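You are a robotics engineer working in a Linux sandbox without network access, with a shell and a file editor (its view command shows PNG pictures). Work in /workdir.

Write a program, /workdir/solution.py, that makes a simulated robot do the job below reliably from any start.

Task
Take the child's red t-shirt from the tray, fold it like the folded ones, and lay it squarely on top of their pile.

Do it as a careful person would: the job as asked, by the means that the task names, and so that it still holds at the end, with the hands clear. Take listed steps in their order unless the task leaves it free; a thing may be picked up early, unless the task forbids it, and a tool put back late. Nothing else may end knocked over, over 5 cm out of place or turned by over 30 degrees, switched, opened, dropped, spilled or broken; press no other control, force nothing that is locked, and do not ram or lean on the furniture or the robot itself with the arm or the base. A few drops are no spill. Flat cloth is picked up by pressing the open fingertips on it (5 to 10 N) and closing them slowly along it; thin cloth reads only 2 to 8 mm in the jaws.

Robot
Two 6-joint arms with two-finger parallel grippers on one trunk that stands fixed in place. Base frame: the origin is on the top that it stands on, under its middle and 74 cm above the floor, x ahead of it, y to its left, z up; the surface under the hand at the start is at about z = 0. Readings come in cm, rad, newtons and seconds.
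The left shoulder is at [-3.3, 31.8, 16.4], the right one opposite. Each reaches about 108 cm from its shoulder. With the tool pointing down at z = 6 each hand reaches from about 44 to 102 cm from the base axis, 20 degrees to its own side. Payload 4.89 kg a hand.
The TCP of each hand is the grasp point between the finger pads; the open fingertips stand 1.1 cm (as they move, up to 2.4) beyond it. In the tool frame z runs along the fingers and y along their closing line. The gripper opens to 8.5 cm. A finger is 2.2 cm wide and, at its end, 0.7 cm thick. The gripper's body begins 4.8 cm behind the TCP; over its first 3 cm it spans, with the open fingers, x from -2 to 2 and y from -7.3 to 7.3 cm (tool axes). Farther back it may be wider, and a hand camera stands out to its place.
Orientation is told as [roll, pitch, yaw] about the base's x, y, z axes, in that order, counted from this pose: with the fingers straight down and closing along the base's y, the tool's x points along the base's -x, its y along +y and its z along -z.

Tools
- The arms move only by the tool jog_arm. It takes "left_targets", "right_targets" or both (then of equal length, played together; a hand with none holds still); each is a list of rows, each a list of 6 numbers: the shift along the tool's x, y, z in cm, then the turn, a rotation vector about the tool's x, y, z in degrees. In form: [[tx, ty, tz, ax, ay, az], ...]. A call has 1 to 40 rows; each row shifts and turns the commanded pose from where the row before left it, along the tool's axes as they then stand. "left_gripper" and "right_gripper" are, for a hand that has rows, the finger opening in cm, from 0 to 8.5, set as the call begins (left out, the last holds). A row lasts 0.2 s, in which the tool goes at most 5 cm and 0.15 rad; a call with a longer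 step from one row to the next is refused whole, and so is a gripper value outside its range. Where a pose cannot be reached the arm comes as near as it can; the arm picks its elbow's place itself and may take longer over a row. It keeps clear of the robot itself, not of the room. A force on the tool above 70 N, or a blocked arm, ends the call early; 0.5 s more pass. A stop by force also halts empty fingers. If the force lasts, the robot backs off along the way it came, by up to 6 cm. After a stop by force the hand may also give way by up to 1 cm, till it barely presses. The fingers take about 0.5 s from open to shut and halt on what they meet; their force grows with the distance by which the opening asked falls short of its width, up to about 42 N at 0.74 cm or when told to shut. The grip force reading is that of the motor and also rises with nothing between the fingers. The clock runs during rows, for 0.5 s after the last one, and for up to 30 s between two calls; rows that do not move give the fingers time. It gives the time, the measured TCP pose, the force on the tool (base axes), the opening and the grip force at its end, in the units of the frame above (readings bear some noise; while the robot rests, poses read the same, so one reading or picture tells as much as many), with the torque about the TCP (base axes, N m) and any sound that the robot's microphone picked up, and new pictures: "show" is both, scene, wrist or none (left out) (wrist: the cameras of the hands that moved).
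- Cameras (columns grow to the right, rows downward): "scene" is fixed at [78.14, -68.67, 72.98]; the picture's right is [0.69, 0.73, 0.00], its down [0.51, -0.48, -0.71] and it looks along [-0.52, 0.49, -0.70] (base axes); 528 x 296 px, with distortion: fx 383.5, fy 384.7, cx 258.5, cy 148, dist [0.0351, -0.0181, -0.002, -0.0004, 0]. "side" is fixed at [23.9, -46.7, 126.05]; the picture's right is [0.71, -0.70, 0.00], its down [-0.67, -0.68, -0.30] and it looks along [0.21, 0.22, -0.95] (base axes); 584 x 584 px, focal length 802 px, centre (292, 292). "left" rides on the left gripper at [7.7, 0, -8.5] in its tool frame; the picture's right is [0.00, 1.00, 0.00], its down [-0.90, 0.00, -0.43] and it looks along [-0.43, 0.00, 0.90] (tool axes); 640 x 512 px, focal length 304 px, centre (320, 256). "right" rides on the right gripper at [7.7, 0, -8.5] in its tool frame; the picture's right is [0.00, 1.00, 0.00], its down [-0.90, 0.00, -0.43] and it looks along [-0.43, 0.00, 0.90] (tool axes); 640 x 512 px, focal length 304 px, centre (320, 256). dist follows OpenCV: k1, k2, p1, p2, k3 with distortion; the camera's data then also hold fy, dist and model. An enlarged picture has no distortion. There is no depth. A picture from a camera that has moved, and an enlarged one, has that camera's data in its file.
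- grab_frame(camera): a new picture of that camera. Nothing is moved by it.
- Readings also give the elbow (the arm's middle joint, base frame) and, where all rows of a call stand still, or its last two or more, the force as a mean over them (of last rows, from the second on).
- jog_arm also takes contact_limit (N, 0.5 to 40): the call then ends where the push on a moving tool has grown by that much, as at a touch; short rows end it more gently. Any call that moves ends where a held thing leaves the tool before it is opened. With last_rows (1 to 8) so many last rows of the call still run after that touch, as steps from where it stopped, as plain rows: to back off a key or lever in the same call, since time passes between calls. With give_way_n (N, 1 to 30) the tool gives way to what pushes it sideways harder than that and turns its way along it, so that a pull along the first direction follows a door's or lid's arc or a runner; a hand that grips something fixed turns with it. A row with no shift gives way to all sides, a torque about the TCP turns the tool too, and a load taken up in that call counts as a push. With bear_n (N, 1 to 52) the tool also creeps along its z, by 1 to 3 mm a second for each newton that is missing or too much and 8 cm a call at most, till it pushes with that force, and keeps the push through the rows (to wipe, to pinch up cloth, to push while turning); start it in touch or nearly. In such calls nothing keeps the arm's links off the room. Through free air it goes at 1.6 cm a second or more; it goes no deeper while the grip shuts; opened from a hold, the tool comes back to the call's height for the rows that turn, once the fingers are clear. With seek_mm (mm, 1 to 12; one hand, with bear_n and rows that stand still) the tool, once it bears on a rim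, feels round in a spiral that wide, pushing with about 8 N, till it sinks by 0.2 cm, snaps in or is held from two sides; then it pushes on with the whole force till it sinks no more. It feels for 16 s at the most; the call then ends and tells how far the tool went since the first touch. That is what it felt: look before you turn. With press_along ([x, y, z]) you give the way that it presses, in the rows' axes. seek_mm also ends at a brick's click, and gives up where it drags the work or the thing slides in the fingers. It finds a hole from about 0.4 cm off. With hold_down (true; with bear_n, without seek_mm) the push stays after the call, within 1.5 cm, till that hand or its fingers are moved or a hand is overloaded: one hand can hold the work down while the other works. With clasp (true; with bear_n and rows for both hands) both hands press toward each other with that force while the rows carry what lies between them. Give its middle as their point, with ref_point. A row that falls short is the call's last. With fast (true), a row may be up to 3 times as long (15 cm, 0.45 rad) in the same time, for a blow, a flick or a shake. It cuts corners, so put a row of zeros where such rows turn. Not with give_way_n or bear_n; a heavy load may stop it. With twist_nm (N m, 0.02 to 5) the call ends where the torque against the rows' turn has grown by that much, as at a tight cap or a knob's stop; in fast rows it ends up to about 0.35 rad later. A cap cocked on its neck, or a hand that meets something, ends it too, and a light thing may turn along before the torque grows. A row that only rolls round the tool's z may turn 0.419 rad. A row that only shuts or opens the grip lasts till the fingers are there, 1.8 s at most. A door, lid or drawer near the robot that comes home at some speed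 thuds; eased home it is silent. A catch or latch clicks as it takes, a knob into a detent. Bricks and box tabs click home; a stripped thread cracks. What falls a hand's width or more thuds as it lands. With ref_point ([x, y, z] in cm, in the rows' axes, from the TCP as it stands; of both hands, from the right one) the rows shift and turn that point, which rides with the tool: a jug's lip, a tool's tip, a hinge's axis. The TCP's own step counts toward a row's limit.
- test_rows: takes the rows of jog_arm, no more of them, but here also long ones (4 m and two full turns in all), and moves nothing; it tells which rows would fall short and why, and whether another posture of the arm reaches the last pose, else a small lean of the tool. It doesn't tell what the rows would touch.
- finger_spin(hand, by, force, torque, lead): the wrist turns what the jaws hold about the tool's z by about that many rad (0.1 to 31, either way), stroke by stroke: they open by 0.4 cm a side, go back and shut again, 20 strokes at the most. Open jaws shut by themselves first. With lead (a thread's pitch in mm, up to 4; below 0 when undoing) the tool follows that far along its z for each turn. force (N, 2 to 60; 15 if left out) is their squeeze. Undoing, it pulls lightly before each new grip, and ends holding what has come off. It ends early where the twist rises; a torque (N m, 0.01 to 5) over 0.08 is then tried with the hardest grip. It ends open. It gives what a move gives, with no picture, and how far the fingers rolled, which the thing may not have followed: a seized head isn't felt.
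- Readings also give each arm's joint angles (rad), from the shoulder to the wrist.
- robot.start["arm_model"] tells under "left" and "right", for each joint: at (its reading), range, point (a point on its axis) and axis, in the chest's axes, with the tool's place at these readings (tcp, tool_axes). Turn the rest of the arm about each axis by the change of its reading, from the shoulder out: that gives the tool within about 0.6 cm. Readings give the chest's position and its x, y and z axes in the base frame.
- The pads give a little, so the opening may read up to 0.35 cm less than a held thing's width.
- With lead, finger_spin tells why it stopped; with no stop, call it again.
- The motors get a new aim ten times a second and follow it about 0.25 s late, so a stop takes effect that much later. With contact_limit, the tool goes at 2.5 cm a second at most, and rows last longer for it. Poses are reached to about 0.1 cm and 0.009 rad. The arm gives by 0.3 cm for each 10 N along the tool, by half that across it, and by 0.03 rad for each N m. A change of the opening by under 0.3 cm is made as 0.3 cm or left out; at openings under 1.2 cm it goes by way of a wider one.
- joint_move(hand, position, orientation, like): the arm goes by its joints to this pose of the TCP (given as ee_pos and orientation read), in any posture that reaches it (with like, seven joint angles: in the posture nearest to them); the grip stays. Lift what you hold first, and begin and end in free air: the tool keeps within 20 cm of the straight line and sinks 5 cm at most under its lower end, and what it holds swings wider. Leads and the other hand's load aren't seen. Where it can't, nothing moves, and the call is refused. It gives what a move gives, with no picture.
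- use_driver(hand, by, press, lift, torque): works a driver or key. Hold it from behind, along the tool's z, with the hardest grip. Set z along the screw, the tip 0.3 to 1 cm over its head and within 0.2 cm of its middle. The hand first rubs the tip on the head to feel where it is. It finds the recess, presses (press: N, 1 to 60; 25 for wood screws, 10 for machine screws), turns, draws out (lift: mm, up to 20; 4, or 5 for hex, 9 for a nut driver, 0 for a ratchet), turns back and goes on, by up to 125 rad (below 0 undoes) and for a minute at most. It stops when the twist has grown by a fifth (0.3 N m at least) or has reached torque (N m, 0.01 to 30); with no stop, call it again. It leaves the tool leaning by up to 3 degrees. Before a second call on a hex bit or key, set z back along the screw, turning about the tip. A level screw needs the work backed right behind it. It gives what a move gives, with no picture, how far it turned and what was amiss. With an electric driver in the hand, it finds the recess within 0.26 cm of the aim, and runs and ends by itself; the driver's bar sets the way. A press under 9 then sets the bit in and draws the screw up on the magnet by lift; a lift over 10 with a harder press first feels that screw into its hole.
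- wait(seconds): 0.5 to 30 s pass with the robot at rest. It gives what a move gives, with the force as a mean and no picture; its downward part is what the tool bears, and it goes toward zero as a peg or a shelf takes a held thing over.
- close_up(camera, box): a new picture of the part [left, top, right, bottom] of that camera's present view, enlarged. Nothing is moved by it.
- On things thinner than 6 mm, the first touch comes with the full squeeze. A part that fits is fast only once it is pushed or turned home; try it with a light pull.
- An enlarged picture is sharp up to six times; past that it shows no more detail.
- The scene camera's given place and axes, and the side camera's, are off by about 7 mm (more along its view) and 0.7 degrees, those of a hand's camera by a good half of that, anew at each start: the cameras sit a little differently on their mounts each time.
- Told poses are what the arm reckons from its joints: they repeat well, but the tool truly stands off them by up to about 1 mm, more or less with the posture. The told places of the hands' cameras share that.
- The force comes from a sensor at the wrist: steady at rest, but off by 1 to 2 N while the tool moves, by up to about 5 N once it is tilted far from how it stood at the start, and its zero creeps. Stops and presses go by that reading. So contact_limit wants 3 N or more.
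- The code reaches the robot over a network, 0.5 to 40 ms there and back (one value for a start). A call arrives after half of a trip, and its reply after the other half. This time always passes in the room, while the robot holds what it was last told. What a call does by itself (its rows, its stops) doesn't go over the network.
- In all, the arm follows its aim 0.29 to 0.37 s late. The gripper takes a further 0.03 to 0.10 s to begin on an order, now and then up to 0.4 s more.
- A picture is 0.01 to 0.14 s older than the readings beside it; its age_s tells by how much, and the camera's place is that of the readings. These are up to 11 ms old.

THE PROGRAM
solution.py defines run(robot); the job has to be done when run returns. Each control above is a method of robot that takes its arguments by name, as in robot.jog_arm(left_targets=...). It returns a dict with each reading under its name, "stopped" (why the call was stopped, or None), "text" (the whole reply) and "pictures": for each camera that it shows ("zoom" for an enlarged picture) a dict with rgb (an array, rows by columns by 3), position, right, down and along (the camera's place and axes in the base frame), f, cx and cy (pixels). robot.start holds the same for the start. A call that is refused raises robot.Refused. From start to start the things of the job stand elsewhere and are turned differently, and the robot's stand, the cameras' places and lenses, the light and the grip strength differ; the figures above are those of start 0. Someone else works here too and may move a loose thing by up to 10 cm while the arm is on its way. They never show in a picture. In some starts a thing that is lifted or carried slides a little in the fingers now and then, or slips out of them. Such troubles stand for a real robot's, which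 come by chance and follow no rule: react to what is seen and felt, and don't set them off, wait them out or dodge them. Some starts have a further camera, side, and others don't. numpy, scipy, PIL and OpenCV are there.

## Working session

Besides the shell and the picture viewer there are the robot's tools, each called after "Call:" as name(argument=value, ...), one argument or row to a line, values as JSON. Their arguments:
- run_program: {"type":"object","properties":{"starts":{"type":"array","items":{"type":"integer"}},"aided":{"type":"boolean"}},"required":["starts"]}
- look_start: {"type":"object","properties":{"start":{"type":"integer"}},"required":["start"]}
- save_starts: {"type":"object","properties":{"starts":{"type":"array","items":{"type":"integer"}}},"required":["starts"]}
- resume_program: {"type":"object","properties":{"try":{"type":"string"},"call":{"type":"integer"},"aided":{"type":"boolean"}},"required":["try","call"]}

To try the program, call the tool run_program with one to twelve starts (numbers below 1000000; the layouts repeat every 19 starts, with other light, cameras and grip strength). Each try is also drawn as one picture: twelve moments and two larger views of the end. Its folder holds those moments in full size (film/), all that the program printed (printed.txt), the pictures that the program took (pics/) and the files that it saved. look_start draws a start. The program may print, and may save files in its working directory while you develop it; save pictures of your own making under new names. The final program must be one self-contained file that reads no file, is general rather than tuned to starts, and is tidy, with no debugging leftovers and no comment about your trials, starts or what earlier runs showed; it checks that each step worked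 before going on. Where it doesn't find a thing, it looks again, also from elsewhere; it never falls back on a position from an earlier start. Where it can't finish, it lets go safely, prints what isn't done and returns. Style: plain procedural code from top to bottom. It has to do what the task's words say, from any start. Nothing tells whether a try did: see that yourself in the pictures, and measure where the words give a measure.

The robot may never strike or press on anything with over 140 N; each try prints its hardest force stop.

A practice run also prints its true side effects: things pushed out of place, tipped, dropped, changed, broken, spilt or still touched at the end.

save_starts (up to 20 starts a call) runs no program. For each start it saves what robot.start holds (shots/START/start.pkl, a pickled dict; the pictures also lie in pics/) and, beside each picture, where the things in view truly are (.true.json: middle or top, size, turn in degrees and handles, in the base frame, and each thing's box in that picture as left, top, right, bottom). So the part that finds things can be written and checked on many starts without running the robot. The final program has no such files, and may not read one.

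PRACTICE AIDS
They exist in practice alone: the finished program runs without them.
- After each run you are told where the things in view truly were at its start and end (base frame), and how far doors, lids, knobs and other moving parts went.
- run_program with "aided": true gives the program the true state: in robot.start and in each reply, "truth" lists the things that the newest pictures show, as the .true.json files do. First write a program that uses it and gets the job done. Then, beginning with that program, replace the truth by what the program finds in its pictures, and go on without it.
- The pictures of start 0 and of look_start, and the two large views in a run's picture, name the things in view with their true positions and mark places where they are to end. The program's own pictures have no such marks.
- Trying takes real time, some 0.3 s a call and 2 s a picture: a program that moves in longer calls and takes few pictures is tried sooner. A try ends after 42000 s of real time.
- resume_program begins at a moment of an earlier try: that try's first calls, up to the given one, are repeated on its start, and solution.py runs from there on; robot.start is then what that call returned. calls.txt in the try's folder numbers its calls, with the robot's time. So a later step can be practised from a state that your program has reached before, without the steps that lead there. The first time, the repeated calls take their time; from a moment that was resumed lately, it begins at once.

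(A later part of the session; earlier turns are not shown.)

```bash
cd /workdir; cat dev/p4_plan.py
```

```text
# ---------------------------------------------------------------- planning

def map_reach(hand):
    """What it costs the hand, in leaning and crowding, to have its fingertips at each place and level."""
    tips = np.stack([raised(square(0, REACH_HALF, REACH_CELL), z) for z in REACH_LEVELS], 2)
    costs = np.full(tips.shape[:-1], 60.0)
    for notches, bearing in [(0, 0)] + list(itertools.product(range(1, 6), np.arange(12) * np.pi / 6)):
        axes = leaning(bearing, 0, notches * NOTCH, 0)
        lean_cost = np.where(tips[..., 2] < 5, 2 if notches < 3 else 4, 0.5) * notches ** 2
        q = joints_for(hand, tips - FINGERTIP * axes[:, 2], axes) * [1, 1, 1, 1, 1, 0]
        open_cells = np.isfinite(q).all(-1) & (lean_cost < costs)
        cost = lean_cost[open_cells] + crowding(clearance(hand, q[open_cells], PARKED))
        costs[open_cells] = np.minimum(costs[open_cells], cost)
    return costs


def reach_cost(hand, tips):
    cells = (tips - [-REACH_HALF, -REACH_HALF, REACH_LEVELS[0]]) / [REACH_CELL, REACH_CELL, np.diff(REACH_LEVELS)[0]]
    return ndimage.map_coordinates(world["reach"][hand], np.moveaxis(cells, -1, 0), order=1, mode="nearest")


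def level_line(first, second):
    """The line between two places on the table, as a capsule."""
    first, second = np.broadcast_arrays(raised(first[..., None, :2], 0), raised(second[..., None, :2], 0.01))
    return first, second, np.zeros(1)


def tangle_cost(left, right):
    """What it costs that the arms come near each other, or cross, with the hands at these places."""
    return 0.08 * np.clip(20 - gap(level_line(SHOULDER["left"], left), level_line(SHOULDER["right"], right)), 0, None) ** 2


def pair_cost(left, right):
    return reach_cost("left", left) + reach_cost("right", right) + tangle_cost(left, right)


def snag_cost(first, second, margin=8):
    """What it costs that cloth hanging between two places comes near the mast or an arm's foot."""
    feet = np.array([[0, 0, 0], *(SHOULDER[hand] * [1, 1, 0] for hand in HANDS)])
    room = gap(level_line(first, second), (feet, feet - [[9, 0, 0], [1, 0, 0], [1, 0, 0]], np.array([2, 8, 8])))
    return 0.1 * np.clip(margin - room, 0, None) ** 2 + 100 * (room < 0)


def depth_in_tray(places):
    return depth_in(world["tray"], places) if world["tray"] else np.full(places.shape[:-1], -np.inf)


def table_depth(places):
    """How far the places are inside the part of the table that the robot and the tray leave free."""
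    feet = [length(places) - 7] + [length(places - SHOULDER[hand][:2]) - 9 for hand in HANDS]
    return np.min([depth_in(world["table"], places), -depth_in_tray(places), *feet], 0)


def free_depth(places):
    """How far the places are inside the bare part of the table."""
    return np.minimum(table_depth(places), -depth_in(world["pile"], places) - BOARD_MARGIN)


def ground(place):
    """The height of what the fingers meet under the cloth at this place."""
    return PILE_HEIGHT * (depth_in(world["pile"], place) > -1)


def stroke_lines(kind, span, sense):
    """The ways of the two hands' fingertips through a stroke. Sense 1 has the left hand on the stroke's left."""
    corners = np.insert(STROKES[kind]["way"] + [(-1.5, 2), (0, 1)], 1, 1, axis=1)
    line = subdivide(corners, np.ceil(length(np.diff(corners, axis=0)) / 4.5))
    return np.array([line * [1, side * span / 2, 1] for side in (sense, -sense)])


def best_sites(kind, span, sense):
    """Frames in which a stroke could end, each with its cost, the best first.

    Two hands cannot carry the bundle past the mast, so the shirt had better lie on the pile's side of that.
    """
    stroke, lines = STROKES[kind], stroke_lines(kind, span, sense)
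    middles = square(0, REACH_HALF, 2.0).reshape(-1, 2)
    middles = middles[free_depth(middles) > 0]
    alongs = np.tile(direction(np.radians(np.arange(0, 360, 5))), (len(middles), 1))
    middles, cost = middles.repeat(72, 0), np.zeros(len(alongs))

    def placed(along, left, z=0.5):
        return raised(middles + along * alongs + left * leftward(alongs), z)

    if kind != "relay":
        cost += 40 * ((placed(-12, 0)[:, 0] - BASE_LINE) * (world["pile"]["middle"][0] - BASE_LINE) < 0)
    outline = subdivide(stroke["body"], np.ceil(length(np.diff(stroke["body"], axis=0)) / 4))
    inner = outline[1::3] * (1, 0.3)
    for (along, left), side in itertools.product(np.r_[outline, inner], (1, -1)):
        depth = free_depth(placed(along, side * left)[:, :2])
        cost += 0.02 * np.clip(5 - depth, 0, None) ** 2 + (4 if kind == "hem" else 1.5) * np.clip(1 - depth, 0, None) ** 2
        middles, alongs, cost = middles[cost < 60], alongs[cost < 60], cost[cost < 60]
    for left, right in np.moveaxis(lines, 1, 0)[::-3]:
        left, right = placed(*left), placed(*right)
        cost += 0.3 * (reach_cost("left", left) + reach_cost("right", right)) + 0.5 * snag_cost(left, right)
        cost += tangle_cost(left, right)
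        middles, alongs, cost = middles[cost < 60], alongs[cost < 60], cost[cost < 60]
    for (along, left), side in itertools.product(stroke["sleeves"], (1, -1)):
        cost += 0.5 * np.clip(3 - free_depth(placed(along, side * left)[:, :2]), 0, None) ** 2
    for (along, left), side in itertools.product(stroke["either"], (1, -1)):
        cost += np.minimum(*(reach_cost(hand, placed(along, side * left)) for hand in HANDS))
    for along, left in stroke["both"]:
        left, right = placed(along, sense * left), placed(along, -sense * left)
        cost += pair_cost(left, right) + sum(0.5 * np.clip(4 - free_depth(grip[:, :2]), 0, None) ** 2 for grip in (left, right))
    sites = []
    while len(sites) < stroke["choices"] and cost.size and cost.min() < 80:
        best = cost.argmin()
        sites.append((cost[best], frame(middles[best], alongs[best])))
        cost[length(middles - middles[best]) + 25 * length(alongs - alongs[best]) < 7] = np.inf
    return sites


def arcs(offsets, start, end, count):
    """The best curved ways between two places, with their costs, for hands that keep these offsets from them.

    An arm cannot sweep past the mast on the far side of it.
    """
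    share = np.linspace(0, 1, count)[:, None]
    bends = square(0, 42, 7).reshape(-1, 1, 2)
    ways = (1 - share) * start[:2] + share * end[:2] + 2 * share * (1 - share) * bends
    ways = raised(ways, np.interp(np.arange(count), [0, min(7, count - 1)], [start[2], end[2]]))
    costs = sum(0.4 * reach_cost(hand, ways + offset).sum(1) for hand, offset in offsets.items())
    costs += 0.002 * length(bends[:, 0]) ** 2
    for hand in offsets:
        beyond = np.where(MIRROR[hand] * ways[..., 1] > 0, ways[..., 0] - BASE_LINE, -10)
        costs += 100 * ((beyond.max(1) > 0) & (beyond.min(1) < -25))
    best = np.argsort(costs)[:20]
    return ways[best], costs[best]


def carry_route(starts, ends, span):
    """The ways of both hands that carry the shirt between them, and their cost."""
    count = max(int(length(ends - starts).max() / 3.8) + 3, 8)
    (left, left_cost), (right, right_cost) = (arcs({hand: 0}, *way, count) for hand, *way in zip(HANDS, starts, ends))
    left, right = np.broadcast_arrays(left[:, None], right)
    costs = snag_cost(left, right) + 0.3 * tangle_cost(left, right) + np.clip(length(left - right) - span, 0, None) ** 2
    costs = costs.sum(-1) + left_cost[:, None] + right_cost
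    best = np.unravel_index(costs.argmin(), costs.shape)
    return np.array([left[best], right[best]]), costs[best] + 0.1 * count


def postures(hand, tips, closings, aheads, stiffness):
    """The joint angles and their costs for every orientation of the tool at every place of a path.

    The orientations are a grid: jaws this way round or that, and notches of leaning across and along
    the closing line and of twist. Each place has a stiffness against each of the three kinds of notch.
    """
    flip, side, ahead, twist = np.meshgrid([1, -1], np.arange(-5, 6), np.arange(-5, 6), np.arange(-6, 7), indexing="ij")
    for tip, closing, wanted, stiff in zip(tips, closings, aheads, stiffness):
        axes = leaning(closing + (flip < 0) * np.pi, side * NOTCH, flip * wanted + ahead * NOTCH, twist * NOTCH)
        q = joints_for(hand, tip - FINGERTIP * axes[..., 2], axes)
        cost = stiff[0] * side ** 2.0 + stiff[1] * ahead ** 2 + stiff[2] * twist ** 2
        usable = (cost < 30) & (np.abs(q[..., 5]) < 2.6) & np.isfinite(q).all(-1)
        cost[usable] += crowding(clearance(hand, q[usable]))
        yield q, np.where(usable & (cost < 100), cost, np.inf)


def cheapest_way(hand, grid, other_way):
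    """The cheapest sequence of postures in which the orientation changes by a notch at most, and its cost.

    The shoulder cannot turn through straight behind, so all postures keep to one side of that.
    """
    totals, toll = [], 0.3
    pan_side = np.sign(np.nansum([q[..., 0].flat[cost.argmin()] for q, cost in grid]))
    for (q, cost), other_q in zip(grid, other_way):
        before = totals[-1] if totals else np.zeros(cost.shape)
        for axis in (1, 2, 3):
            before = np.minimum(before, ndimage.minimum_filter1d(before, 3, axis, mode="nearest") + toll)
        total = np.where(pan_side * q[..., 0] > -2.4, before + cost, np.inf)
        usable = np.isfinite(total)
        if not usable.any():
            return np.inf, None
        if other_q is not None:
            arm = pick(links(hand, q[usable]), slice(2, None))
            total[usable] += crowding(gap(arm, links(OTHER[hand], other_q)) - world["keep_off"])
        totals.append(total)
    cells = np.moveaxis(np.indices(totals[0].shape), 0, -1)
    tolls, way = 0, []
    for total, (q, _) in zip(totals[::-1], grid[::-1]):
        cell = np.unravel_index((total + tolls).argmin(), total.shape)
        way.insert(0, q[cell])
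        steps = np.abs(cells - cell)
        tolls = np.where((steps.max(-1) > 1) | (steps[..., 0] > 0), np.inf, toll * steps.sum(-1))
    return totals[-1].min(), np.array(way)


def plan(paths):
    """The cost and the joint angles for the hands along their paths; None if there are none. An idle arm is parked."""
    grids = {hand: list(postures(hand, *path)) for hand, path in paths.items()}
    ways = {hand: itertools.repeat(None if hand in paths else PARKED) for hand in HANDS}
    costs = {}
    for hand in list(paths) * len(paths):
        costs[hand], ways[hand] = cheapest_way(hand, grids[hand], ways[OTHER[hand]])
        if ways[hand] is None:
            return np.inf, None
    for hand in paths:
        other_way = ways[OTHER[hand]] if OTHER[hand] in paths else PARKED
        if clearance(hand, ways[hand], other_way).min() < 0 or np.abs(np.diff(ways[hand], axis=0)).max() > 1.2:
            return np.inf, None
    return sum(costs.values()), {hand: ways[hand] for hand in paths}


def stiffness_along(count, air, end):
    """Stiff at the pinch, where both fingertips must touch, and as given in the air and at the end."""
    stiffness = np.tile(np.array(air, float), (count, 1))
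    stiffness[:PINCH + 2] = [0.3, 0.5, 0.3]
    stiffness[PINCH - 1:PINCH + 1] = [3.5, 99, 4]
    stiffness[-3:] = end
    return stiffness


def plan_stroke(kind, tips, pinch=True):
    """The cost and the joint angles for both hands along the ways of their fingertips, which may begin with a pinch."""
    count = tips.shape[1]
    closings = np.unwrap(heading(tips[0] - tips[1])) + (0 if kind == "hem" else np.pi / 2)
    stiffness = stiffness_along(count + (0 if pinch else PINCH + 2), [0.08, 0.08, 0.02], [0.4, 0.4, 0.6 if kind == "hem" else 0.03])
    return plan({hand: (way, closings, np.zeros(count), stiffness[-count:]) for hand, way in zip(HANDS, tips)})


def sites_for(kind, sense):
    """The sites at which the arms can make a kind of stroke, with their costs, the best first.

    They are worked out once. The cost includes the site's outlook: roughly what the rest of the job costs from there.
    """
    if (kind, sense) not in world["sites"]:
        lines, sites = stroke_lines(kind, STROKES[kind]["span"], sense), []
        for cost, site in best_sites(kind, STROKES[kind]["span"], sense):
            if kind != "relay":
                cost += 0.2 * plan_stroke(kind, raised(from_frame(site, lines[..., :2]), lines[..., 2]), False)[0]
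            if cost < DEAD_END:
                site["outlook"] = folding_cost(site) if kind == "hem" else outlook(hem_options(site)) if kind == "sleeves" else 0
                sites.append((cost + site["outlook"], site))
        world["sites"][kind, sense] = sorted(sites, key=lambda site: site[0])
    return world["sites"][kind, sense]


def outlook(options):
    return min([DEAD_END] + [option[0] for option in options])


def pass_options(kind, grips, span, side=0, count=None):
    """The ways of both hands' fingertips from the grips through a stroke, with cost and site, the best first.

    The first grip is to end on the stroke's left (side 1), on its right (-1) or on either (0).
    So many of the best sites are tried.
    """
    lifts = np.array([raised(grip, ground(grip)) + np.outer(APPROACH + (4.5, 9, 13.5), UP) for grip in grips])
    options = []
    for sense, order in [(sense, order) for sense in (1, -1) for order in (1, -1) if side in (0, sense * order)]:
        starts, lines = lifts[::order], stroke_lines(kind, span, sense)
        pinch_cost = tangle_cost(*starts[:, 0]) + sum(reach_cost(*task)[PINCH] for task in zip(HANDS, starts))
        for cost, site in sites_for(kind, sense)[:count] if pinch_cost < 60 else ():
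            strokes = raised(from_frame(site, lines[..., :2]), lines[..., 2])
            route, route_cost = carry_route(starts[:, -1], strokes[:, 0], span)
            if pinch_cost + route_cost < 80:
                tips = np.concatenate([starts, route[:, 1:-1], strokes], 1)
                options.append((cost + pinch_cost + route_cost, tips, dict(site, kind=kind, side=sense * order, order=order)))
    return sorted(options, key=lambda option: option[0])


def hem_options(site):
    """The options for the pass by the hem, once the shirt has been laid down at this site by its sleeves."""
    (along, left), = STROKES["sleeves"]["both"]
    return pass_options("hem", from_frame(site, [(along, -left), (along, left)]), STROKES["hem"]["span"], 1, 5)


def relay_options(grips, span, side):
    """The options for a relay, the best first. Their sites hold the options for the pass that is to follow."""
    options = []
    for cost, tips, site in pass_options("relay", grips, span):
        onward = pass_options("sleeves", tips[::site["order"], -1, :2], span, side, 3)
        options.append((cost + outlook(onward), tips, dict(site, outlook=outlook(onward), onward=onward)))
    return sorted(options, key=lambda option: option[0])


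def best_pass(options, look_ahead=True):
    """The cost, the joint angles and the site of the option that the arms can best follow and go on from."""
    best = np.inf, None, None
    for rough_cost, tips, site in options[:40]:
        if best[0] < rough_cost + 5:
            break
        cost, ways = plan_stroke(site["kind"], tips)
        print("   option" if look_ahead else "      option", round(rough_cost, 1), site["kind"], site["side"] * site["order"], site["middle"], round(np.degrees(heading(site["along"]))), "dp", round(cost, 1))  # DEV
        cost = rough_cost + 0.5 * cost if cost < 200 else np.inf
        if look_ahead and site["kind"] != "hem" and cost < best[0]:
            onward = site["onward"] if site["kind"] == "relay" else hem_options(site)
            cost += min(best_pass(onward[:4], False)[0], DEAD_END) - site["outlook"]
        best = min(best, (cost, ways, site), key=lambda choice: choice[0])
    return best if np.isfinite(best[0]) else (np.inf, None, None)


def plan_pass(kind, grips, span, side):
    """Joint angles for both hands to pinch the grips, carry the shirt and lay it down, and the site.

    Where the mast stands between the shirt and all good sites, the plan is for a relay instead: the
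    shirt is put down where the hands can take hold of it by its sleeves anew and go on.
    """
    cost, ways, site = best_pass(pass_options(kind, grips, span, side))
    if cost > DEAD_END / 2 and kind == "sleeves":
        relay = best_pass(relay_options(grips, span, side))
        cost, ways, site = relay if relay[0] < min(cost - 40, DEAD_END) or ways is None else (cost, ways, site)
    if ways is None:
        raise Setback("the hands have no way to spread the shirt from where it lies")
    print("   planned", round(cost, 1))  # DEV
    return ways, site


def plan_course(courses, half):
    """The cost and the joint angles for the best of these courses of the fingertips.

    Both hands go this far to the course's sides, or else one keeps to it, by preference one that is out.
    """
    teams = [dict(zip(HANDS, (side, -side))) for side in (half, -half)] if half else [{hand: 0} for hand in HANDS]
    choices = [(np.inf, None)]
    for team, course in itertools.product(teams, courses):
        tips, closings, *rest = course(team)
        across = raised(leftward(direction(closings)), 0)
        paths = {hand: (tips + offset * across, closings, *rest) for hand, offset in team.items()}
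        crossed = half and tangle_cost(paths["left"][0], paths["right"][0]).max() > 30
        if not crossed and all(reach_cost(hand, path[0]).max() < 55 for hand, path in paths.items()):
            cost, ways = plan(paths)
            choices.append((cost + 3 * sum(np.allclose(joints(hand), PARKED, atol=0.05) for hand in team), ways))
    return min(choices, key=lambda choice: choice[0])


def plan_fold(grip, goal, end_height, half=0):
    """Joint angles to pinch the grip and take it over to the goal in an arch, with the fingers trailing."""
    reach = length(goal - grip)
    angles = np.linspace(0, np.pi, max(8, int(reach / 3)))[1:]
    shares = (1 - np.cos(angles)) / 2
    arch = raised(grip + shares[:, None] * (goal - grip), 0.3 + (end_height - 0.3) * shares + 0.41 * reach * np.sin(angles))
    tips = np.concatenate([raised(np.tile(grip, (PINCH + 1, 1)), APPROACH), arch])
    aheads = np.r_[np.zeros(PINCH + 1), -0.6 * angles / np.pi]
    course = tips, np.full(len(tips), heading(goal - grip)), aheads, stiffness_along(len(tips), [0.6, 0.2, 1.5], [1, 0.5, 3])
    return plan_course([lambda hands: course], half)


def moved(box, local):
    return frame(from_frame(box, local), box["along"], box["size"])


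def plan_carry(bundle, pile):
    """Joint angles for both hands to peel the bundle up by its fold, turn it and lay it on the pile, collar first."""
    source, target = moved(bundle, (bundle["size"][0] / 2 - CARRY_INSET, 0)), moved(pile, (bundle["size"][0] / 2 - CARRY_LEAD, 0))
    heights = np.linspace(0.8 + ground(bundle["middle"]), LAY[0, 1], 9)
    peel = raised(from_frame(source, np.outer(np.minimum(0.7 * (heights - heights[0]), 12), (-1, 0))), heights)
    lift = np.r_[peel[0] + np.outer(APPROACH, UP), peel[1:]]
    lay = raised(from_frame(target, LAY * (1, 0)), LAY[:, 1])
    first = heading(source["along"])
    shortest = angle_between(source, target)

    def course(team, turn):
        count = int(max(length(lay[0] - lift[-1]) / 3.8, abs(turn) / 0.2)) + 3
        turns = first + turn * np.linspace(0, 1, count)
        ways, costs = arcs({hand: side * raised(leftward(direction(turns)), 0) for hand, side in team.items()}, lift[-1], lay[0], count)
        route = ways[(costs + snag_cost(ways, ways, 16).sum(1)).argmin()]
        tips = np.concatenate([lift, route[1:-1], lay])
        closings = np.r_[np.full(len(lift), first), turns[1:-1], np.full(len(lay), first + turn)]
        stiffness = stiffness_along(len(tips), [0.3, 0.15, 0.4], [1, 0.3, 3])
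        return tips, closings, np.zeros(len(tips)), stiffness

    turns = [turn for turn in (shortest, shortest - np.copysign(2 * np.pi, shortest)) if abs(turn) < 4]
    return plan_course([functools.partial(course, turn=turn) for turn in turns], bundle["size"][1] / 2 - 1.8)


def swung(pile, shifts, turns, share, local):
    """Where a place on the pile is after this share of a slide, which is a steady turn about a fixed point."""
    reach = share * np.sinc(share * turns / (2 * np.pi)) / np.sinc(turns / (2 * np.pi))
    middles = pile["middle"] @ (1, 1j) + shifts @ (1, 1j) * reach * np.exp(0.5j * turns * (share - 1))
    places = middles + complex(*local) * np.exp(1j * (heading(pile["along"]) + turns * share))
    return np.stack([places.real, places.imag], -1)


def trailed(board, corner, path):
    """The frames that the board goes through as this corner is dragged along a path; the far corner trails."""
    frames = [board]
    for place in path[1:]:
        along = direction(heading(place - from_frame(frames[-1], -corner)) - heading(corner))
        frames.append(frame(place - corner @ [along, leftward(along)], along, BOARD))
    return frames


def misfit(first, second):
    """About how far apart the same points of two boards are."""
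    return np.hypot(length(first["middle"] - second["middle"]), 14 * angle_between(first, second))


def board_room(places, bundle):
    """How far the places are from the table's edge, the robot and the tray, and from the bundle if that is there."""
    return np.minimum(table_depth(places), -depth_in(bundle, places) - 3 if bundle else np.inf)


def plan_drag(board, goal, bundle, misses):
    """Joint angles for a hand to drag a corner of the board toward the goal, the board's frames on the way, and the corner.

    The shut fingers lean outward, clear of the shirts, and press with their lower edge. Corners at
    which they have missed before are less welcome. Gives None if no stroke brings the board nearer.
    """
    shift, turn = goal["middle"] - board["middle"], angle_between(board, goal)
    shares = np.linspace(0, 1, int(length(shift) / 3 + abs(turn) / 0.16) + 3)
    flip, lean, bearing, lag = (grid.reshape(-1, 1) for grid in np.meshgrid(
        [1, -1], np.arange(2, 5) * NOTCH, np.arange(-5, 6) * NOTCH, [0, 0.5, 1]))
    best = 0.4, None
    for corner in RIM[np.abs(RIM).min(1) > 0.49] * (BOARD - 2 * BOARD_INSET):
        path = swung(board, shift, turn, shares, corner)
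        frames = trailed(board, corner, path)
        rooms = np.array([board_room(from_frame(each, RIM * BOARD), bundle) for each in frames])
        gains = misfit(board, goal) - np.array([misfit(each, goal) for each in frames])
        gains[np.cumsum((rooms < np.minimum(rooms[0], 0) - 1).any(1)) > 0] = 0
        gains *= 0.5 ** sum(length(miss - path[0]) < 5 for miss in misses)
        turns = np.unwrap([angle_between(board, each) for each in frames])
        aside = bearing - lag * turns
        axes = leaning(heading(corner @ board["axes"]) + turns + aside + flip * np.pi / 2, flip * lean, 0, 0)
        tcp = raised(path, BOARD_HEIGHT) - FINGERTIP * axes[..., 2] + flip[..., None] * FINGER_WIDTH / 2 * axes[..., 0]
        tcp = np.concatenate([tcp[:, :1] + UP - np.outer((15, 10, 5, 0), (1, 1, 1)) * axes[:, :1, :, 2], tcp], 1)
        axes = np.concatenate([axes[:, :1].repeat(PINCH, 1), axes], 1)
        for hand in HANDS:
            q = joints_for(hand, tcp, axes)
            room = np.where(np.abs(np.diff(q, axis=1, prepend=q[:, :1])).max(-1) < 0.5, clearance(hand, q, PARKED), -1)
            room = np.minimum.accumulate(room, 1)[:, PINCH:]
            doubts = 0.03 * crowding(room) + 0.3 * lag * np.abs(turns) + 0.1 * (lean - 0.7) ** 2
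            doubts += 0.06 * np.maximum.accumulate(aside ** 2, 1) + 9 * np.cumsum(np.abs(aside) > 1.6, 1)
            scores = gains * np.clip(1 - doubts, 0, 1) * (room > 0.8)
            option, end = np.unravel_index(scores.argmax(), scores.shape)
            if scores.max() > best[0]:
                best = scores.max(), ({hand: q[option, :PINCH + end + 1]}, frames[:end + 1], path[0])
                note = hand, corner, "lean %d bearing %d lag %.1f flip %d share %.2f room %.1f" % (np.degrees(lean[option, 0]), np.degrees(bearing[option, 0]), lag[option, 0], flip[option, 0], shares[end], room[option, end])  # DEV
    print("      drag", *(note if best[1] else ()))  # DEV
    return best[1]


def board_sites(bundle, pile):
    """Frames to which the pile can be slid on its board so that both hands reach it, with their costs, the best first."""
    turns = np.radians(np.arange(-130, 131, 10))
    shifts = square(0, 48, 2.0).reshape(-1, 2).repeat(len(turns), 0)
    turns = np.resize(turns, len(shifts))
    cost = 0.2 * length(shifts) + 6 * np.abs(turns)
    corners = raised(from_frame(bundle, [[(9, 7.5)], [(9, -7.5)]]), 0.5)
    side = 7.5 if pair_cost(*corners) < pair_cost(*corners[::-1]) else -7.5
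    for along, z in LAY[[1, 4, -1]]:
        cost += pair_cost(*(raised(swung(pile, shifts, turns, 1, (along + 9, left)), z) for left in (side, -side)))
    for local in RIM * (pile["size"] + 2 * BOARD_MARGIN):
        shifts, turns, cost = shifts[cost < 90], turns[cost < 90], cost[cost < 90]
        room = board_room(swung(pile, shifts, turns, np.linspace(0, 1, 9)[:, None], local), bundle)
        cost[(room < np.minimum(room[0], 0) - 0.5).any(0)] = np.inf
    sites = []
    while len(sites) < 4 and cost.size and cost.min() < 90:
        best = cost.argmin()
        along = direction(heading(pile["along"]) + turns[best])
        sites.append((cost[best], frame(pile["middle"] + shifts[best], along, pile["size"])))
        cost[length(shifts - shifts[best]) + 20 * np.abs(turns - turns[best]) < 7] = np.inf
    return sites


def plan_delivery(bundle, pile):
    """The cost of getting the bundle onto the pile, and the frame in which the pile must stand for that."""
    best = plan_carry(bundle, pile)[0], pile
    for rough_cost, goal in board_sites(bundle, pile) if best[0] > 70 else ():
        if rough_cost + 25 < best[0]:
            cost = rough_cost + plan_carry(bundle, goal)[0]
            best = min(best, (cost, goal), key=lambda choice: choice[0])
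    return best


def folding_cost(site):
    """What the folds and the carry to the pile cost over the usual, if the shirt's hem is laid down at this site."""
    moves = [[(v, side * u), (v, side * (18 - u))] for v, u in ((-30, 20), (-1, 15)) for side in (1, -1)]
    costs = [plan_fold(*from_frame(site, move), 1.5)[0] for move in moves]
    costs.append(plan_fold(*from_frame(site, [(-39, 0), (2, 0)]), 2.4, 7.5)[0] - 10)
    delivery, goal = plan_delivery(frame(from_frame(site, (-7, 0)), -site["along"], FOLDED), world["pile"])
    costs = np.clip(costs + [delivery - 10], 0, 180)
    print("      folding", np.round(costs, 1))  # DEV
    return np.sum(0.3 * costs + 0.008 * costs ** 2) + SLIDE_COST * (goal is not world["pile"])
```

```bash
cd /workdir; cat dev/p5_steps.py
```

```text
# ---------------------------------------------------------------- letting go, and getting over a setback

def opening(hand):
    return world["reading"][hand + "_opening"]


def holding(hands):
    return all(opening(hand) > 0.05 for hand in hands)


def haul(paths, step):
    """Move hands that hold cloth, and note their trail. An arm that is held up at one place goes on to the next."""
    for tries_left in (3, 2, 1, 0):
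        try:
            follow(paths, step)
        except Setback:
            if world["reading"]["stopped"] or not tries_left:
                raise
        finally:
            offsets = sum(length(np.array([tcp for tcp, _ in path]) - pose(hand)[0]) for hand, path in paths.items())
            done = offsets.argmin() + 1
            for hand, path in paths.items():
                world["trail"].setdefault(hand, []).extend(path[:done])
        paths = {hand: path[done:] for hand, path in paths.items()}
        if not any(paths.values()):
            break
    if not holding(paths):
        raise Setback("the cloth slipped from the fingers")


def let_go(hands, grip):
    """Open the jaws this far and draw the hands back from the cloth, aside where they need the room."""
    stay(hands, 1, grip)
    drifts, goals, ways = raised(square(0, 6, 2.0).reshape(-1, 2), 0), {}, {}
    for hand in HANDS:
        tcp, axes = pose(hand)
        goals[hand] = tcp + (drifts + (3 * UP - 8 * axes[:, 2]) * (tcp[2] < 25) if hand in hands else np.zeros((1, 3)))
        ways[hand] = joints_for(hand, tcp + np.linspace(0.25, 1, 4)[:, None, None] * (goals[hand] - tcp), axes)
    left, right = np.broadcast_arrays(ways["left"][:, :, None], ways["right"][:, None])
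    costs = (crowding(clearance("left", left, right)) + crowding(clearance("right", right, left))).sum(0)
    costs += 0.5 * np.add.outer(*(length(drifts[:len(goals[hand])]) ** 2 for hand in HANDS))
    best = dict(zip(HANDS, np.unravel_index(costs.argmin(), costs.shape)))
    world.update(trail={}, keep_off=KEEP_OFF)
    follow({hand: [(goals[hand][best[hand]], pose(hand)[1])] for hand in hands}, 3)


def put_back():
    """Take whatever the hands hold back the way that it came, and let go of it there."""
    if any(holding([hand]) for hand in world["trail"]):
        with contextlib.suppress(Setback, world["robot"].Refused):
            haul({hand: [(tcp + UP, axes) for tcp, axes in path[::-1]] for hand, path in world["trail"].items()}, 3)
    with contextlib.suppress(Setback, world["robot"].Refused):
        let_go(HANDS, 4)


@contextlib.contextmanager
def second_chance():
    """After a setback within this, the job goes on with empty hands. An arm that was held up keeps wider in its next try."""
    try:
        yield
    except (Setback, world["robot"].Refused) as setback:
        world["setbacks"] += 1
        if world["setbacks"] > MOST_SETBACKS:
            raise
        print(f"Trying again, because {setback}.")
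        put_back()
        world["keep_off"] += 0.7 * ("did not get" in str(setback))


# ---------------------------------------------------------------- seeing where things are

def look(places, avoid=()):
    """Take a picture of these places, but not from those to avoid."""
    while True:
        with second_chance():
            hand, goals = viewpoint(places, avoid)
            travel(goals)
            return take_picture(hand)


def survey():
    """Look round for the table, first ahead and then behind. Gives the places of the shirt and the pile."""
    views = [look(disc(np.array([42, -32]), 34))]
    for middle in np.array([(42, 32), (-36, 36), (-30, -10), (-36, -45), (70, 0)]):
        views.append(look(disc(middle, 34)))
        world["table"] = find_table(views)
        red, yellow = find_patch(views, "red", 2), find_patch(views, "yellow", PILE_HEIGHT)
        if yellow is None and "pile" in world:
            yellow = world["pile"]["middle"]
        if red is not None and yellow is not None and (len(views) > 3 or min(red[0], yellow[0]) > 10):
            return red, yellow
    raise Setback("the shirt or the pile is not to be found")


def see_pile(seed):
    """Note where the pile is now."""
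    eyes = []
    for _ in range(3):
        view = look(disc(seed, 20), eyes)
        pile = find_pile(view)
        print("   pile", pile and (pile["middle"].round(1), pile["size"], round(np.degrees(heading(pile["along"])), 1)))  # DEV
        if pile and np.abs(pile["size"] - FOLDED).max() < 2:
            world["pile"] = pile
            return
        eyes.append(view["eye"])
        seed = find_patch([view], "yellow", PILE_HEIGHT)
        seed = survey()[1] if seed is None else seed
    raise Setback("the pile is not to be seen as a whole")


def see_board(guesses):
    """Note where the board is now, and with it the pile. It should lie about one of these frames."""
    eyes = []
    for likely in guesses * 2:
        view = look(disc(likely["middle"], 21), eyes)
        fit, board = max((find_board(view, guess) for guess in guesses), key=lambda found: found[0])
        if fit > 0.42:
            world.update(board=board, pile=dict(board, size=world["pile"]["size"]))
            return
        eyes.append(view["eye"])
    raise Setback("the pile's board is not to be seen")


def see_shirt(places, z=0.5):
    """The shirt, which should lie about these places. It is looked at from elsewhere till all of it shows."""
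    eyes, best = [], None
    for _ in range(5):
        view = look(places, eyes)
        shirt = find_shirt(view, z)
        if shirt is None:
            places = disc(survey()[0], 25)
            continue
        if best is None or shirt["clear"].mean() > best["clear"].mean():
            best = dict(shirt, view=view)
        if best["clear"].mean() > 0.98 - 0.05 * len(eyes):
            return best
        eyes.append(view["eye"])
        places = surroundings(shirt, 4)
    raise Setback("the shirt is not to be seen as a whole")


def surroundings(shirt, margin):
    """Some places round the shirt, and its middle."""
    ring = [extreme(shirt["outline"], out) + margin * out for out in direction(np.arange(20) * np.pi / 10)]
    return np.array(ring + [shirt["cells"].mean(0)])


def unmoved(hand, shirt, place):
    """Whether the hand's camera shows the shirt's outline round this place as it was."""
    now = find_shirt(take_picture(hand), shirt["z"])
    near = now and now["outline"][now["clear"] & (length(now["outline"] - place) < 12)]
    if near is None or len(near) < 20:
        return False
    print("   hover", hand, len(near), np.percentile(cKDTree(shirt["outline"]).query(near)[0], [25, 50, 75]).round(1))  # DEV
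    return np.median(cKDTree(shirt["outline"]).query(near)[0]) < 1.3


# ---------------------------------------------------------------- handling cloth

def clear_grip(grip, inward):
    """The grip, moved inward on the cloth till the fingers keep off the tray's rim, the board and the table's edge."""
    places = grip + np.arange(0, 5.1, 0.5)[:, None] * unit(inward)
    room = np.maximum(free_depth(places), depth_in_tray(places) - 1.5)
    return places[np.minimum(room, 3).argmax()]


def pinch(ways, shirt, grip):
    """Bring the hands down at the start of their ways and pinch up the cloth.

    If the shirt seems to have moved meanwhile, it has to be looked at anew; that look is then trusted.
    """
    travel({hand: ways[hand][0] if hand in ways else PARKED for hand in HANDS})
    moved_away = not any(unmoved(hand, shirt, tool_pose(hand, way[PINCH])[0][:2]) for hand, way in ways.items())
    world["doubt"] = moved_away and not world["doubt"]
    if world["doubt"]:
        raise Setback("the shirt is not where it was")
    follow(poses(ways, slice(1, PINCH)), 4.2, grip)
    for hand, path in poses(ways, slice(PINCH, PINCH + 1)).items():
        follow({hand: path}, contact_limit=5)
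    stay(ways, 2, bear_n=6)
    stay(ways, 1, 0, bear_n=6)
    print("   pinch", [(hand, opening(hand), np.round(pose(hand)[0], 1).tolist(), round(np.degrees(np.arccos(min(1, -pose(hand)[1][2, 2]))))) for hand in ways])  # DEV
    if not holding(ways):
        raise Setback("the pinch missed the cloth")
    world["trail"] = {hand: [pose(hand)] for hand in ways}


def haul_apart(ways, step):
    """Haul the shirt with both hands, which part by degrees and no farther than the cloth between them lets them."""
    (left, left_axes), (right, right_axes) = (tool_pose(hand, ways[hand][PINCH + 1:]) for hand in HANDS)
    apart = left - right + FINGERTIP * (left_axes - right_axes)[..., 2]
    allowed, first = length(apart[0]), 0
    while first < len(apart):
        pull = np.subtract(world["reading"]["right_force"], world["reading"]["left_force"]) / 2
        taut = first > 0 and dot(pull, unit(apart[first - 1])) > 9
        print("   apart", round(allowed, 1), dot(pull, unit(apart[first - 1])).round(1))  # DEV
        allowed += -2.5 if taut else 3.5
        wider = np.flatnonzero(length(apart[first:]) > allowed)
        part = slice(first, len(apart) if taut or not wider.size else first + wider[0] + 1)
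        excess = unit(apart) * np.clip(length(apart) - allowed, 0, None)[:, None] / 2
        haul({"left": list(zip(left - excess, left_axes))[part],
              "right": list(zip(right + excess, right_axes))[part]}, step)
        first = part.stop


# ---------------------------------------------------------------- spreading and folding

def make_pass(shirt, kind, grips, side):
    """Take the shirt up by two places and lay it down in a stroke. Gives it anew, and the site if it got there."""
    span = length(grips[0] - grips[1]) + 1 if kind == "hem" else STROKES[kind]["span"]
    laid = False
    with second_chance():
        ways, site = plan_pass(kind, grips, span, side)
        print("pass", kind, side, grips.round(1).tolist(), site["kind"], site["side"] * site["order"], site["middle"], round(np.degrees(heading(site["along"]))), "area", shirt["area"])  # DEV
        pinch(ways, shirt, 4)
        haul_apart(ways, 4.6)
        laid = True
        let_go(HANDS, 3)
    if laid:
        covered = np.array(STROKES[site["kind"]]["body"] + STROKES[site["kind"]]["sleeves"] + [(0, span / 2 + 2)])
        return see_shirt(from_frame(site, np.r_[covered, covered * (1, -1)])), site
    shirt = see_shirt(surroundings(shirt, 6), shirt["z"])
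    if depth_in_tray(shirt["cells"].mean(0)) > 0:
        world["tray"] = find_tray(shirt["view"], shirt["cells"].mean(0)) or world["tray"]
    return shirt, None


def spread_shirt(shirt):
    """Lay the shirt flat on its face. Gives the shirt and the frame of its body.

    Hanging by its sleeves shakes it out and settles which face is up; a stroke by the hem then smooths it.
    After a failure the grips go farther in, and after several to other places.
    """
    last, side, hem_passes, failures = {"kind": None}, 1, 0, 0
    for _ in range(20):
        body = find_body(shirt) if last["kind"] in ("hem", None) else None
        flat = body and lies_flat(shirt, body, 0.5 * max(hem_passes - 1, 0))
        if flat and not shows_front(shirt, body):
            return shirt, centred(shirt, body)
        if failures >= 3:
            kind, side, grips = "sleeves", 0, np.array([tip_of(shirt, sign * direction(failures)) for sign in (1, -1)])
        elif flat or body and hem_passes >= 3:
            outline = to_frame(body, shirt["outline"])
            kind, side = "sleeves", -1 if flat else 1
            grips = from_frame(body, [side_grip(outline, -1, "sleeve"), side_grip(outline, 1, "sleeve")])
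        elif last["kind"] == "relay":
            kind, grips = "sleeves", far_ends(shirt, last["side"] * leftward(last["along"]))
        elif last["kind"] == "sleeves":
            kind, side, grips = "hem", 1, hem_corners(shirt, -last["along"])
        elif body or 0 < hem_passes < 3 and shirt["area"] > 0.62 * BODY.prod():
            kind, side, grips = "hem", 1, hem_corners(shirt, (body or last)["along"])
        else:
            kind, side = "sleeves", 1
            grips = np.array(sorted(far_ends(shirt), key=lambda end: length(end - SHOULDER["left"][:2])))
        middle, area = shirt["cells"].mean(0), shirt["area"]
        if failures or depth_in_tray(middle) < 5:
            grips = np.array([clear_grip(grip + 1.5 * (failures > 1) * unit(middle - grip), middle - grip) for grip in grips])
        shirt, site = make_pass(shirt, kind, grips, side)
        failures = 0 if site else failures + 1
        if site:
            last, hem_passes = site, hem_passes + 1 if kind == "hem" else 0
        elif shirt["area"] < 0.8 * area:
            last, hem_passes = {"kind": None}, 0
    raise Setback("the shirt would not lie flat")


def fold(shirt, grip, goal, end_height, allowance):
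    """Pinch the shirt at the grip and lay that place on the goal.

    A thick pinch has used up cloth, so the way is shortened by the allowance for each cm in the jaws.
    """
    cost, ways = plan_fold(grip, goal, end_height)
    if ways is None:
        raise Setback("neither hand has a way for the next fold")
    print("fold", grip.round(1), goal.round(1), list(ways), round(cost, 1))  # DEV
    pinch(ways, shirt, 4)
    (hand, path), = poses(ways, slice(PINCH + 1, None)).items()
    extra = raised(allowance * (0.28 - min(opening(hand), 0.5)) * unit(goal - grip), 0)
    haul({hand: [(tcp + share * extra, axes) for (tcp, axes), share in zip(path, np.linspace(0, 1, len(path)))]}, 3)
    let_go(ways, 2.5)


def fold_sides(shirt, body):
    """Fold each side in, its sleeve first, to the width of the pile. Gives the shirt and the frame of its body.

    The second side makes up for half of what the first one is off. The shoulders widen again in the carry.
    """
    half = world["pile"]["size"][1] / 2
    flat = to_frame(body, shirt["outline"])
    for side, part in itertools.product((1, -1), ("sleeve", "hem")):
        v, u = to_frame(body, shirt["outline"]).T
        near, wanted = (v > 30, half - 0.5) if part == "hem" else (v < 18, half - 1)
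        lack = np.clip(wanted - np.percentile(u[near & (u > half / 2)], 60), -2, 1) if side < 0 else 0
        crease = wanted + 0.6 + lack / 2
        v, u = side_grip(flat, side, part)
        goal = v - 1.5 * (part == "hem"), 2 * side * crease - u
        for _ in range(4):
            outline = to_frame(body, shirt["outline"])
            end, target = from_frame(body, [side_grip(outline, side, part), goal])
            grip = clear_grip(end, target - end)
            with second_chance():
                fold(shirt, grip, target + end - grip, *((1.2, 0) if part == "hem" else (1.8, 13)))
            shirt = see_shirt(surroundings(shirt, 2))
            body = track(body, outline[side * outline[:, 1] < 3], shirt["outline"])
            v, u = to_frame(body, shirt["outline"]).T
            print("   sides", side, part, round(crease, 1), widths(body, shirt))  # DEV
            if (side * u[v > 30 if part == "hem" else v < 18]).max() < half + 2.5:
                break
        else:
            raise OutOfShape(f"a {part} would not stay folded in")
    return shirt, body


def neat_box(shirt, along, slack):
    """The box of the folded shirt, which has to be square and, but for the slack, of the size of those on the pile."""
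    box = bundle_box(shirt, along)
    size = np.ptp(to_frame(box, shirt["outline"]), axis=0)
    print("   neat?", size.round(1), round(shirt["area"] / size.prod(), 3))  # DEV
    if np.abs(size - world["pile"]["size"]).max() > TOLERANCE + slack or shirt["area"] < 0.8 * size.prod():
        raise OutOfShape("the folded shirt is not shaped like the others")
    return box


def fold_collar_over(shirt, along):
    """Take both shoulders of the shirt, whose hem lies this way, over to the hem. Gives the shirt and its box."""
    for _ in range(4):
        strip = turned(shirt_box(shirt), along)
        v, u = to_frame(strip, shirt["outline"]).T
        top = u[v < v.min() + 5]
        middle, half = (top.min() + top.max()) / 2, np.ptp(top) / 2 - 1.5
        if half < FOLDED[1] / 4:
            raise OutOfShape("the shoulders do not lie flat")
        grip = max(v[np.abs(u - middle - side * half) < 0.6].min() for side in (1, -1)) + 1.2
        crease = v.min() + world["pile"]["size"][0] - 0.1
        cost, ways = plan_fold(*from_frame(strip, [(grip, middle), (2 * crease - grip, 0)]), 2.4, half)
        if ways is None:
            raise Setback("the hands have no way to fold the collar over")
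        print("   collar", round(half, 1), round(cost, 1))  # DEV
        with second_chance():
            pinch(ways, shirt, 4.5)
            haul(poses(ways, slice(PINCH + 1, None)), 3)
            let_go(HANDS, 4)
        shirt = see_shirt(surroundings(shirt, 2), 1.2)
        if np.ptp(shirt["outline"] @ along) < FOLDED[0] + 8:
            return shirt, neat_box(shirt, -along, 0.7)
    raise OutOfShape("the collar would not stay folded over")


# ---------------------------------------------------------------- onto the pile

def drag(ways):
    """Press the shut fingers on the board and, if they have met it, take them along their way."""
    (hand, path), = poses(ways).items()
    travel({hand: ways[hand][0], OTHER[hand]: PARKED})
    follow({hand: path[1:PINCH]}, 4, 0)
    (tcp, axes), stroke = path[PINCH], path[PINCH + 1:]
    press = {"bear_n": BOARD_PRESS, "press_along": (-axes[2]).tolist()}
    follow({hand: [(tcp - 0.6 * UP, axes)]}, contact_limit=4)
    stay([hand], 2, **press)
    rise = pose(hand)[0][2] - tcp[2]
    print("   press", hand, (pose(hand)[0] - tcp).round(2), world["reading"][hand + "_force"])  # DEV
    if abs(rise) < 0.5:
        follow({hand: [(tcp + rise * UP, axes) for tcp, axes in stroke]}, 2, **press)
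        print("   slid", (pose(hand)[0] - stroke[-1][0]).round(2), world["reading"][hand + "_force"])  # DEV
    let_go([hand], 0)


def slide_board(goal, bundle=None):
    """Drag the pile's board toward the goal, stroke by stroke, keeping it off the bundle."""
    misses = []
    for _ in range(12):
        board = world["board"]
        print("   slide", (goal["middle"] - board["middle"]).round(1), np.degrees(angle_between(board, goal)).round(1))  # DEV
        stroke = misfit(board, goal) > 2.2 and plan_drag(board, goal, bundle, misses)
        if not stroke:
            return
        ways, frames, place = stroke
        with second_chance():
            drag(ways)
        see_board([frames[-1], frames[len(frames) // 2], board])
        print("      expected", frames[-1]["middle"].round(1), np.degrees(heading(frames[-1]["along"])).round(1))  # DEV
        if misfit(world["board"], board) < 0.3 * misfit(frames[-1], board):
            misses.append(place)


def put_on_pile(shirt, box):
    """Take the bundle up by the corners of its fold and lay it on the pile, till its edges match the pile's."""
    for _ in range(4):
        pile = world["pile"]
        cost, ways = plan_carry(box, pile)
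        if ways is None:
            raise Setback("the hands have no way to the pile")
        print("carry", round(cost, 1), box["size"].round(1))  # DEV
        with second_chance():
            pinch(ways, shirt, 5)
            haul(poses(ways, slice(PINCH + 1, None)), 2.5)
            box, world["trail"] = pile, {}
            follow({hand: [(pose(hand)[0] + raised(2 * pile["along"], 0), pose(hand)[1])] for hand in HANDS}, 1.2, grip=5)
            let_go(HANDS, 5)
        shirt = see_shirt(disc(box["middle"], 20), 1.2 + ground(box["middle"]))
        if box is pile and find_patch([shirt["view"]], "yellow", PILE_HEIGHT) is not None:
            see_board([pile])
        print("   result", widths(world["pile"], shirt))  # DEV
        box, local = neat_box(shirt, box["along"], 0.3), to_frame(world["pile"], shirt["outline"])
        if np.abs([-local.min(0), local.max(0)] - pile["size"] / 2).max() < TOLERANCE:
            return
    raise Setback("it would not stay square with the others")


def deliver(shirt, box):
    """Get the bundle onto the pile. If the pile's board has to come out for that, it goes back in any case."""
    see_pile(world["pile"]["middle"])
    goal = plan_delivery(box, world["pile"])[1]
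    if goal is world["pile"]:
        put_on_pile(shirt, box)
        return
    see_board([world["pile"]])
    home = world["board"]
    try:
        slide_board(goal, box)
        see_pile(world["board"]["middle"])
        put_on_pile(shirt, box)
    finally:
        if world["trail"]:
            put_back()
        slide_board(home)
    if misfit(world["board"], home) > 4.5:
        raise Setback("the pile's board would not slide back to its place")


# ---------------------------------------------------------------- the job

def fold_and_stack(shirt):
    """Do the job's steps in turn, and from the beginning again if the shirt gets out of shape."""
    for tries_left in (2, 1, 0):
        try:
            world["undone"] = "spreading the shirt, folding it and laying it on the pile"
            shirt, body = spread_shirt(shirt)
            world["undone"] = "folding the shirt and laying it on the pile"
            shirt, body = fold_sides(shirt, body)
            shirt, box = fold_collar_over(shirt, body["along"])
            world["undone"] = "laying the shirt neatly on the pile"
            deliver(shirt, box)
            return
        except OutOfShape as setback:
            if not tries_left:
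                raise
            print(f"Starting over, because {setback}.")
            shirt = see_shirt(disc(survey()[0], 25))


def run(robot):
    dev_start(robot)  # DEV
    world.clear()
    world.update(robot=robot, reading=robot.start, offsets=dict.fromkeys(HANDS, np.zeros(3)), keep_off=KEEP_OFF,
                 setbacks=0, doubt=False, trail={}, sites={}, undone="the whole job")
    world["reach"] = {hand: map_reach(hand) for hand in HANDS}
    try:
        for hand in HANDS:
            with second_chance():
                calibrate(hand)
        red, yellow = survey()
        see_pile(yellow)
        shirt = see_shirt(disc(red, 20), 1.0)
        world["tray"] = find_tray(shirt["view"], shirt["cells"].mean(0))
        fold_and_stack(shirt)
    except (Setback, robot.Refused, ValueError, IndexError) as setback:
        import traceback; print(traceback.format_exc())  # DEV
        put_back()
        print(f"Not done: {world['undone']}, because {setback}.")
```

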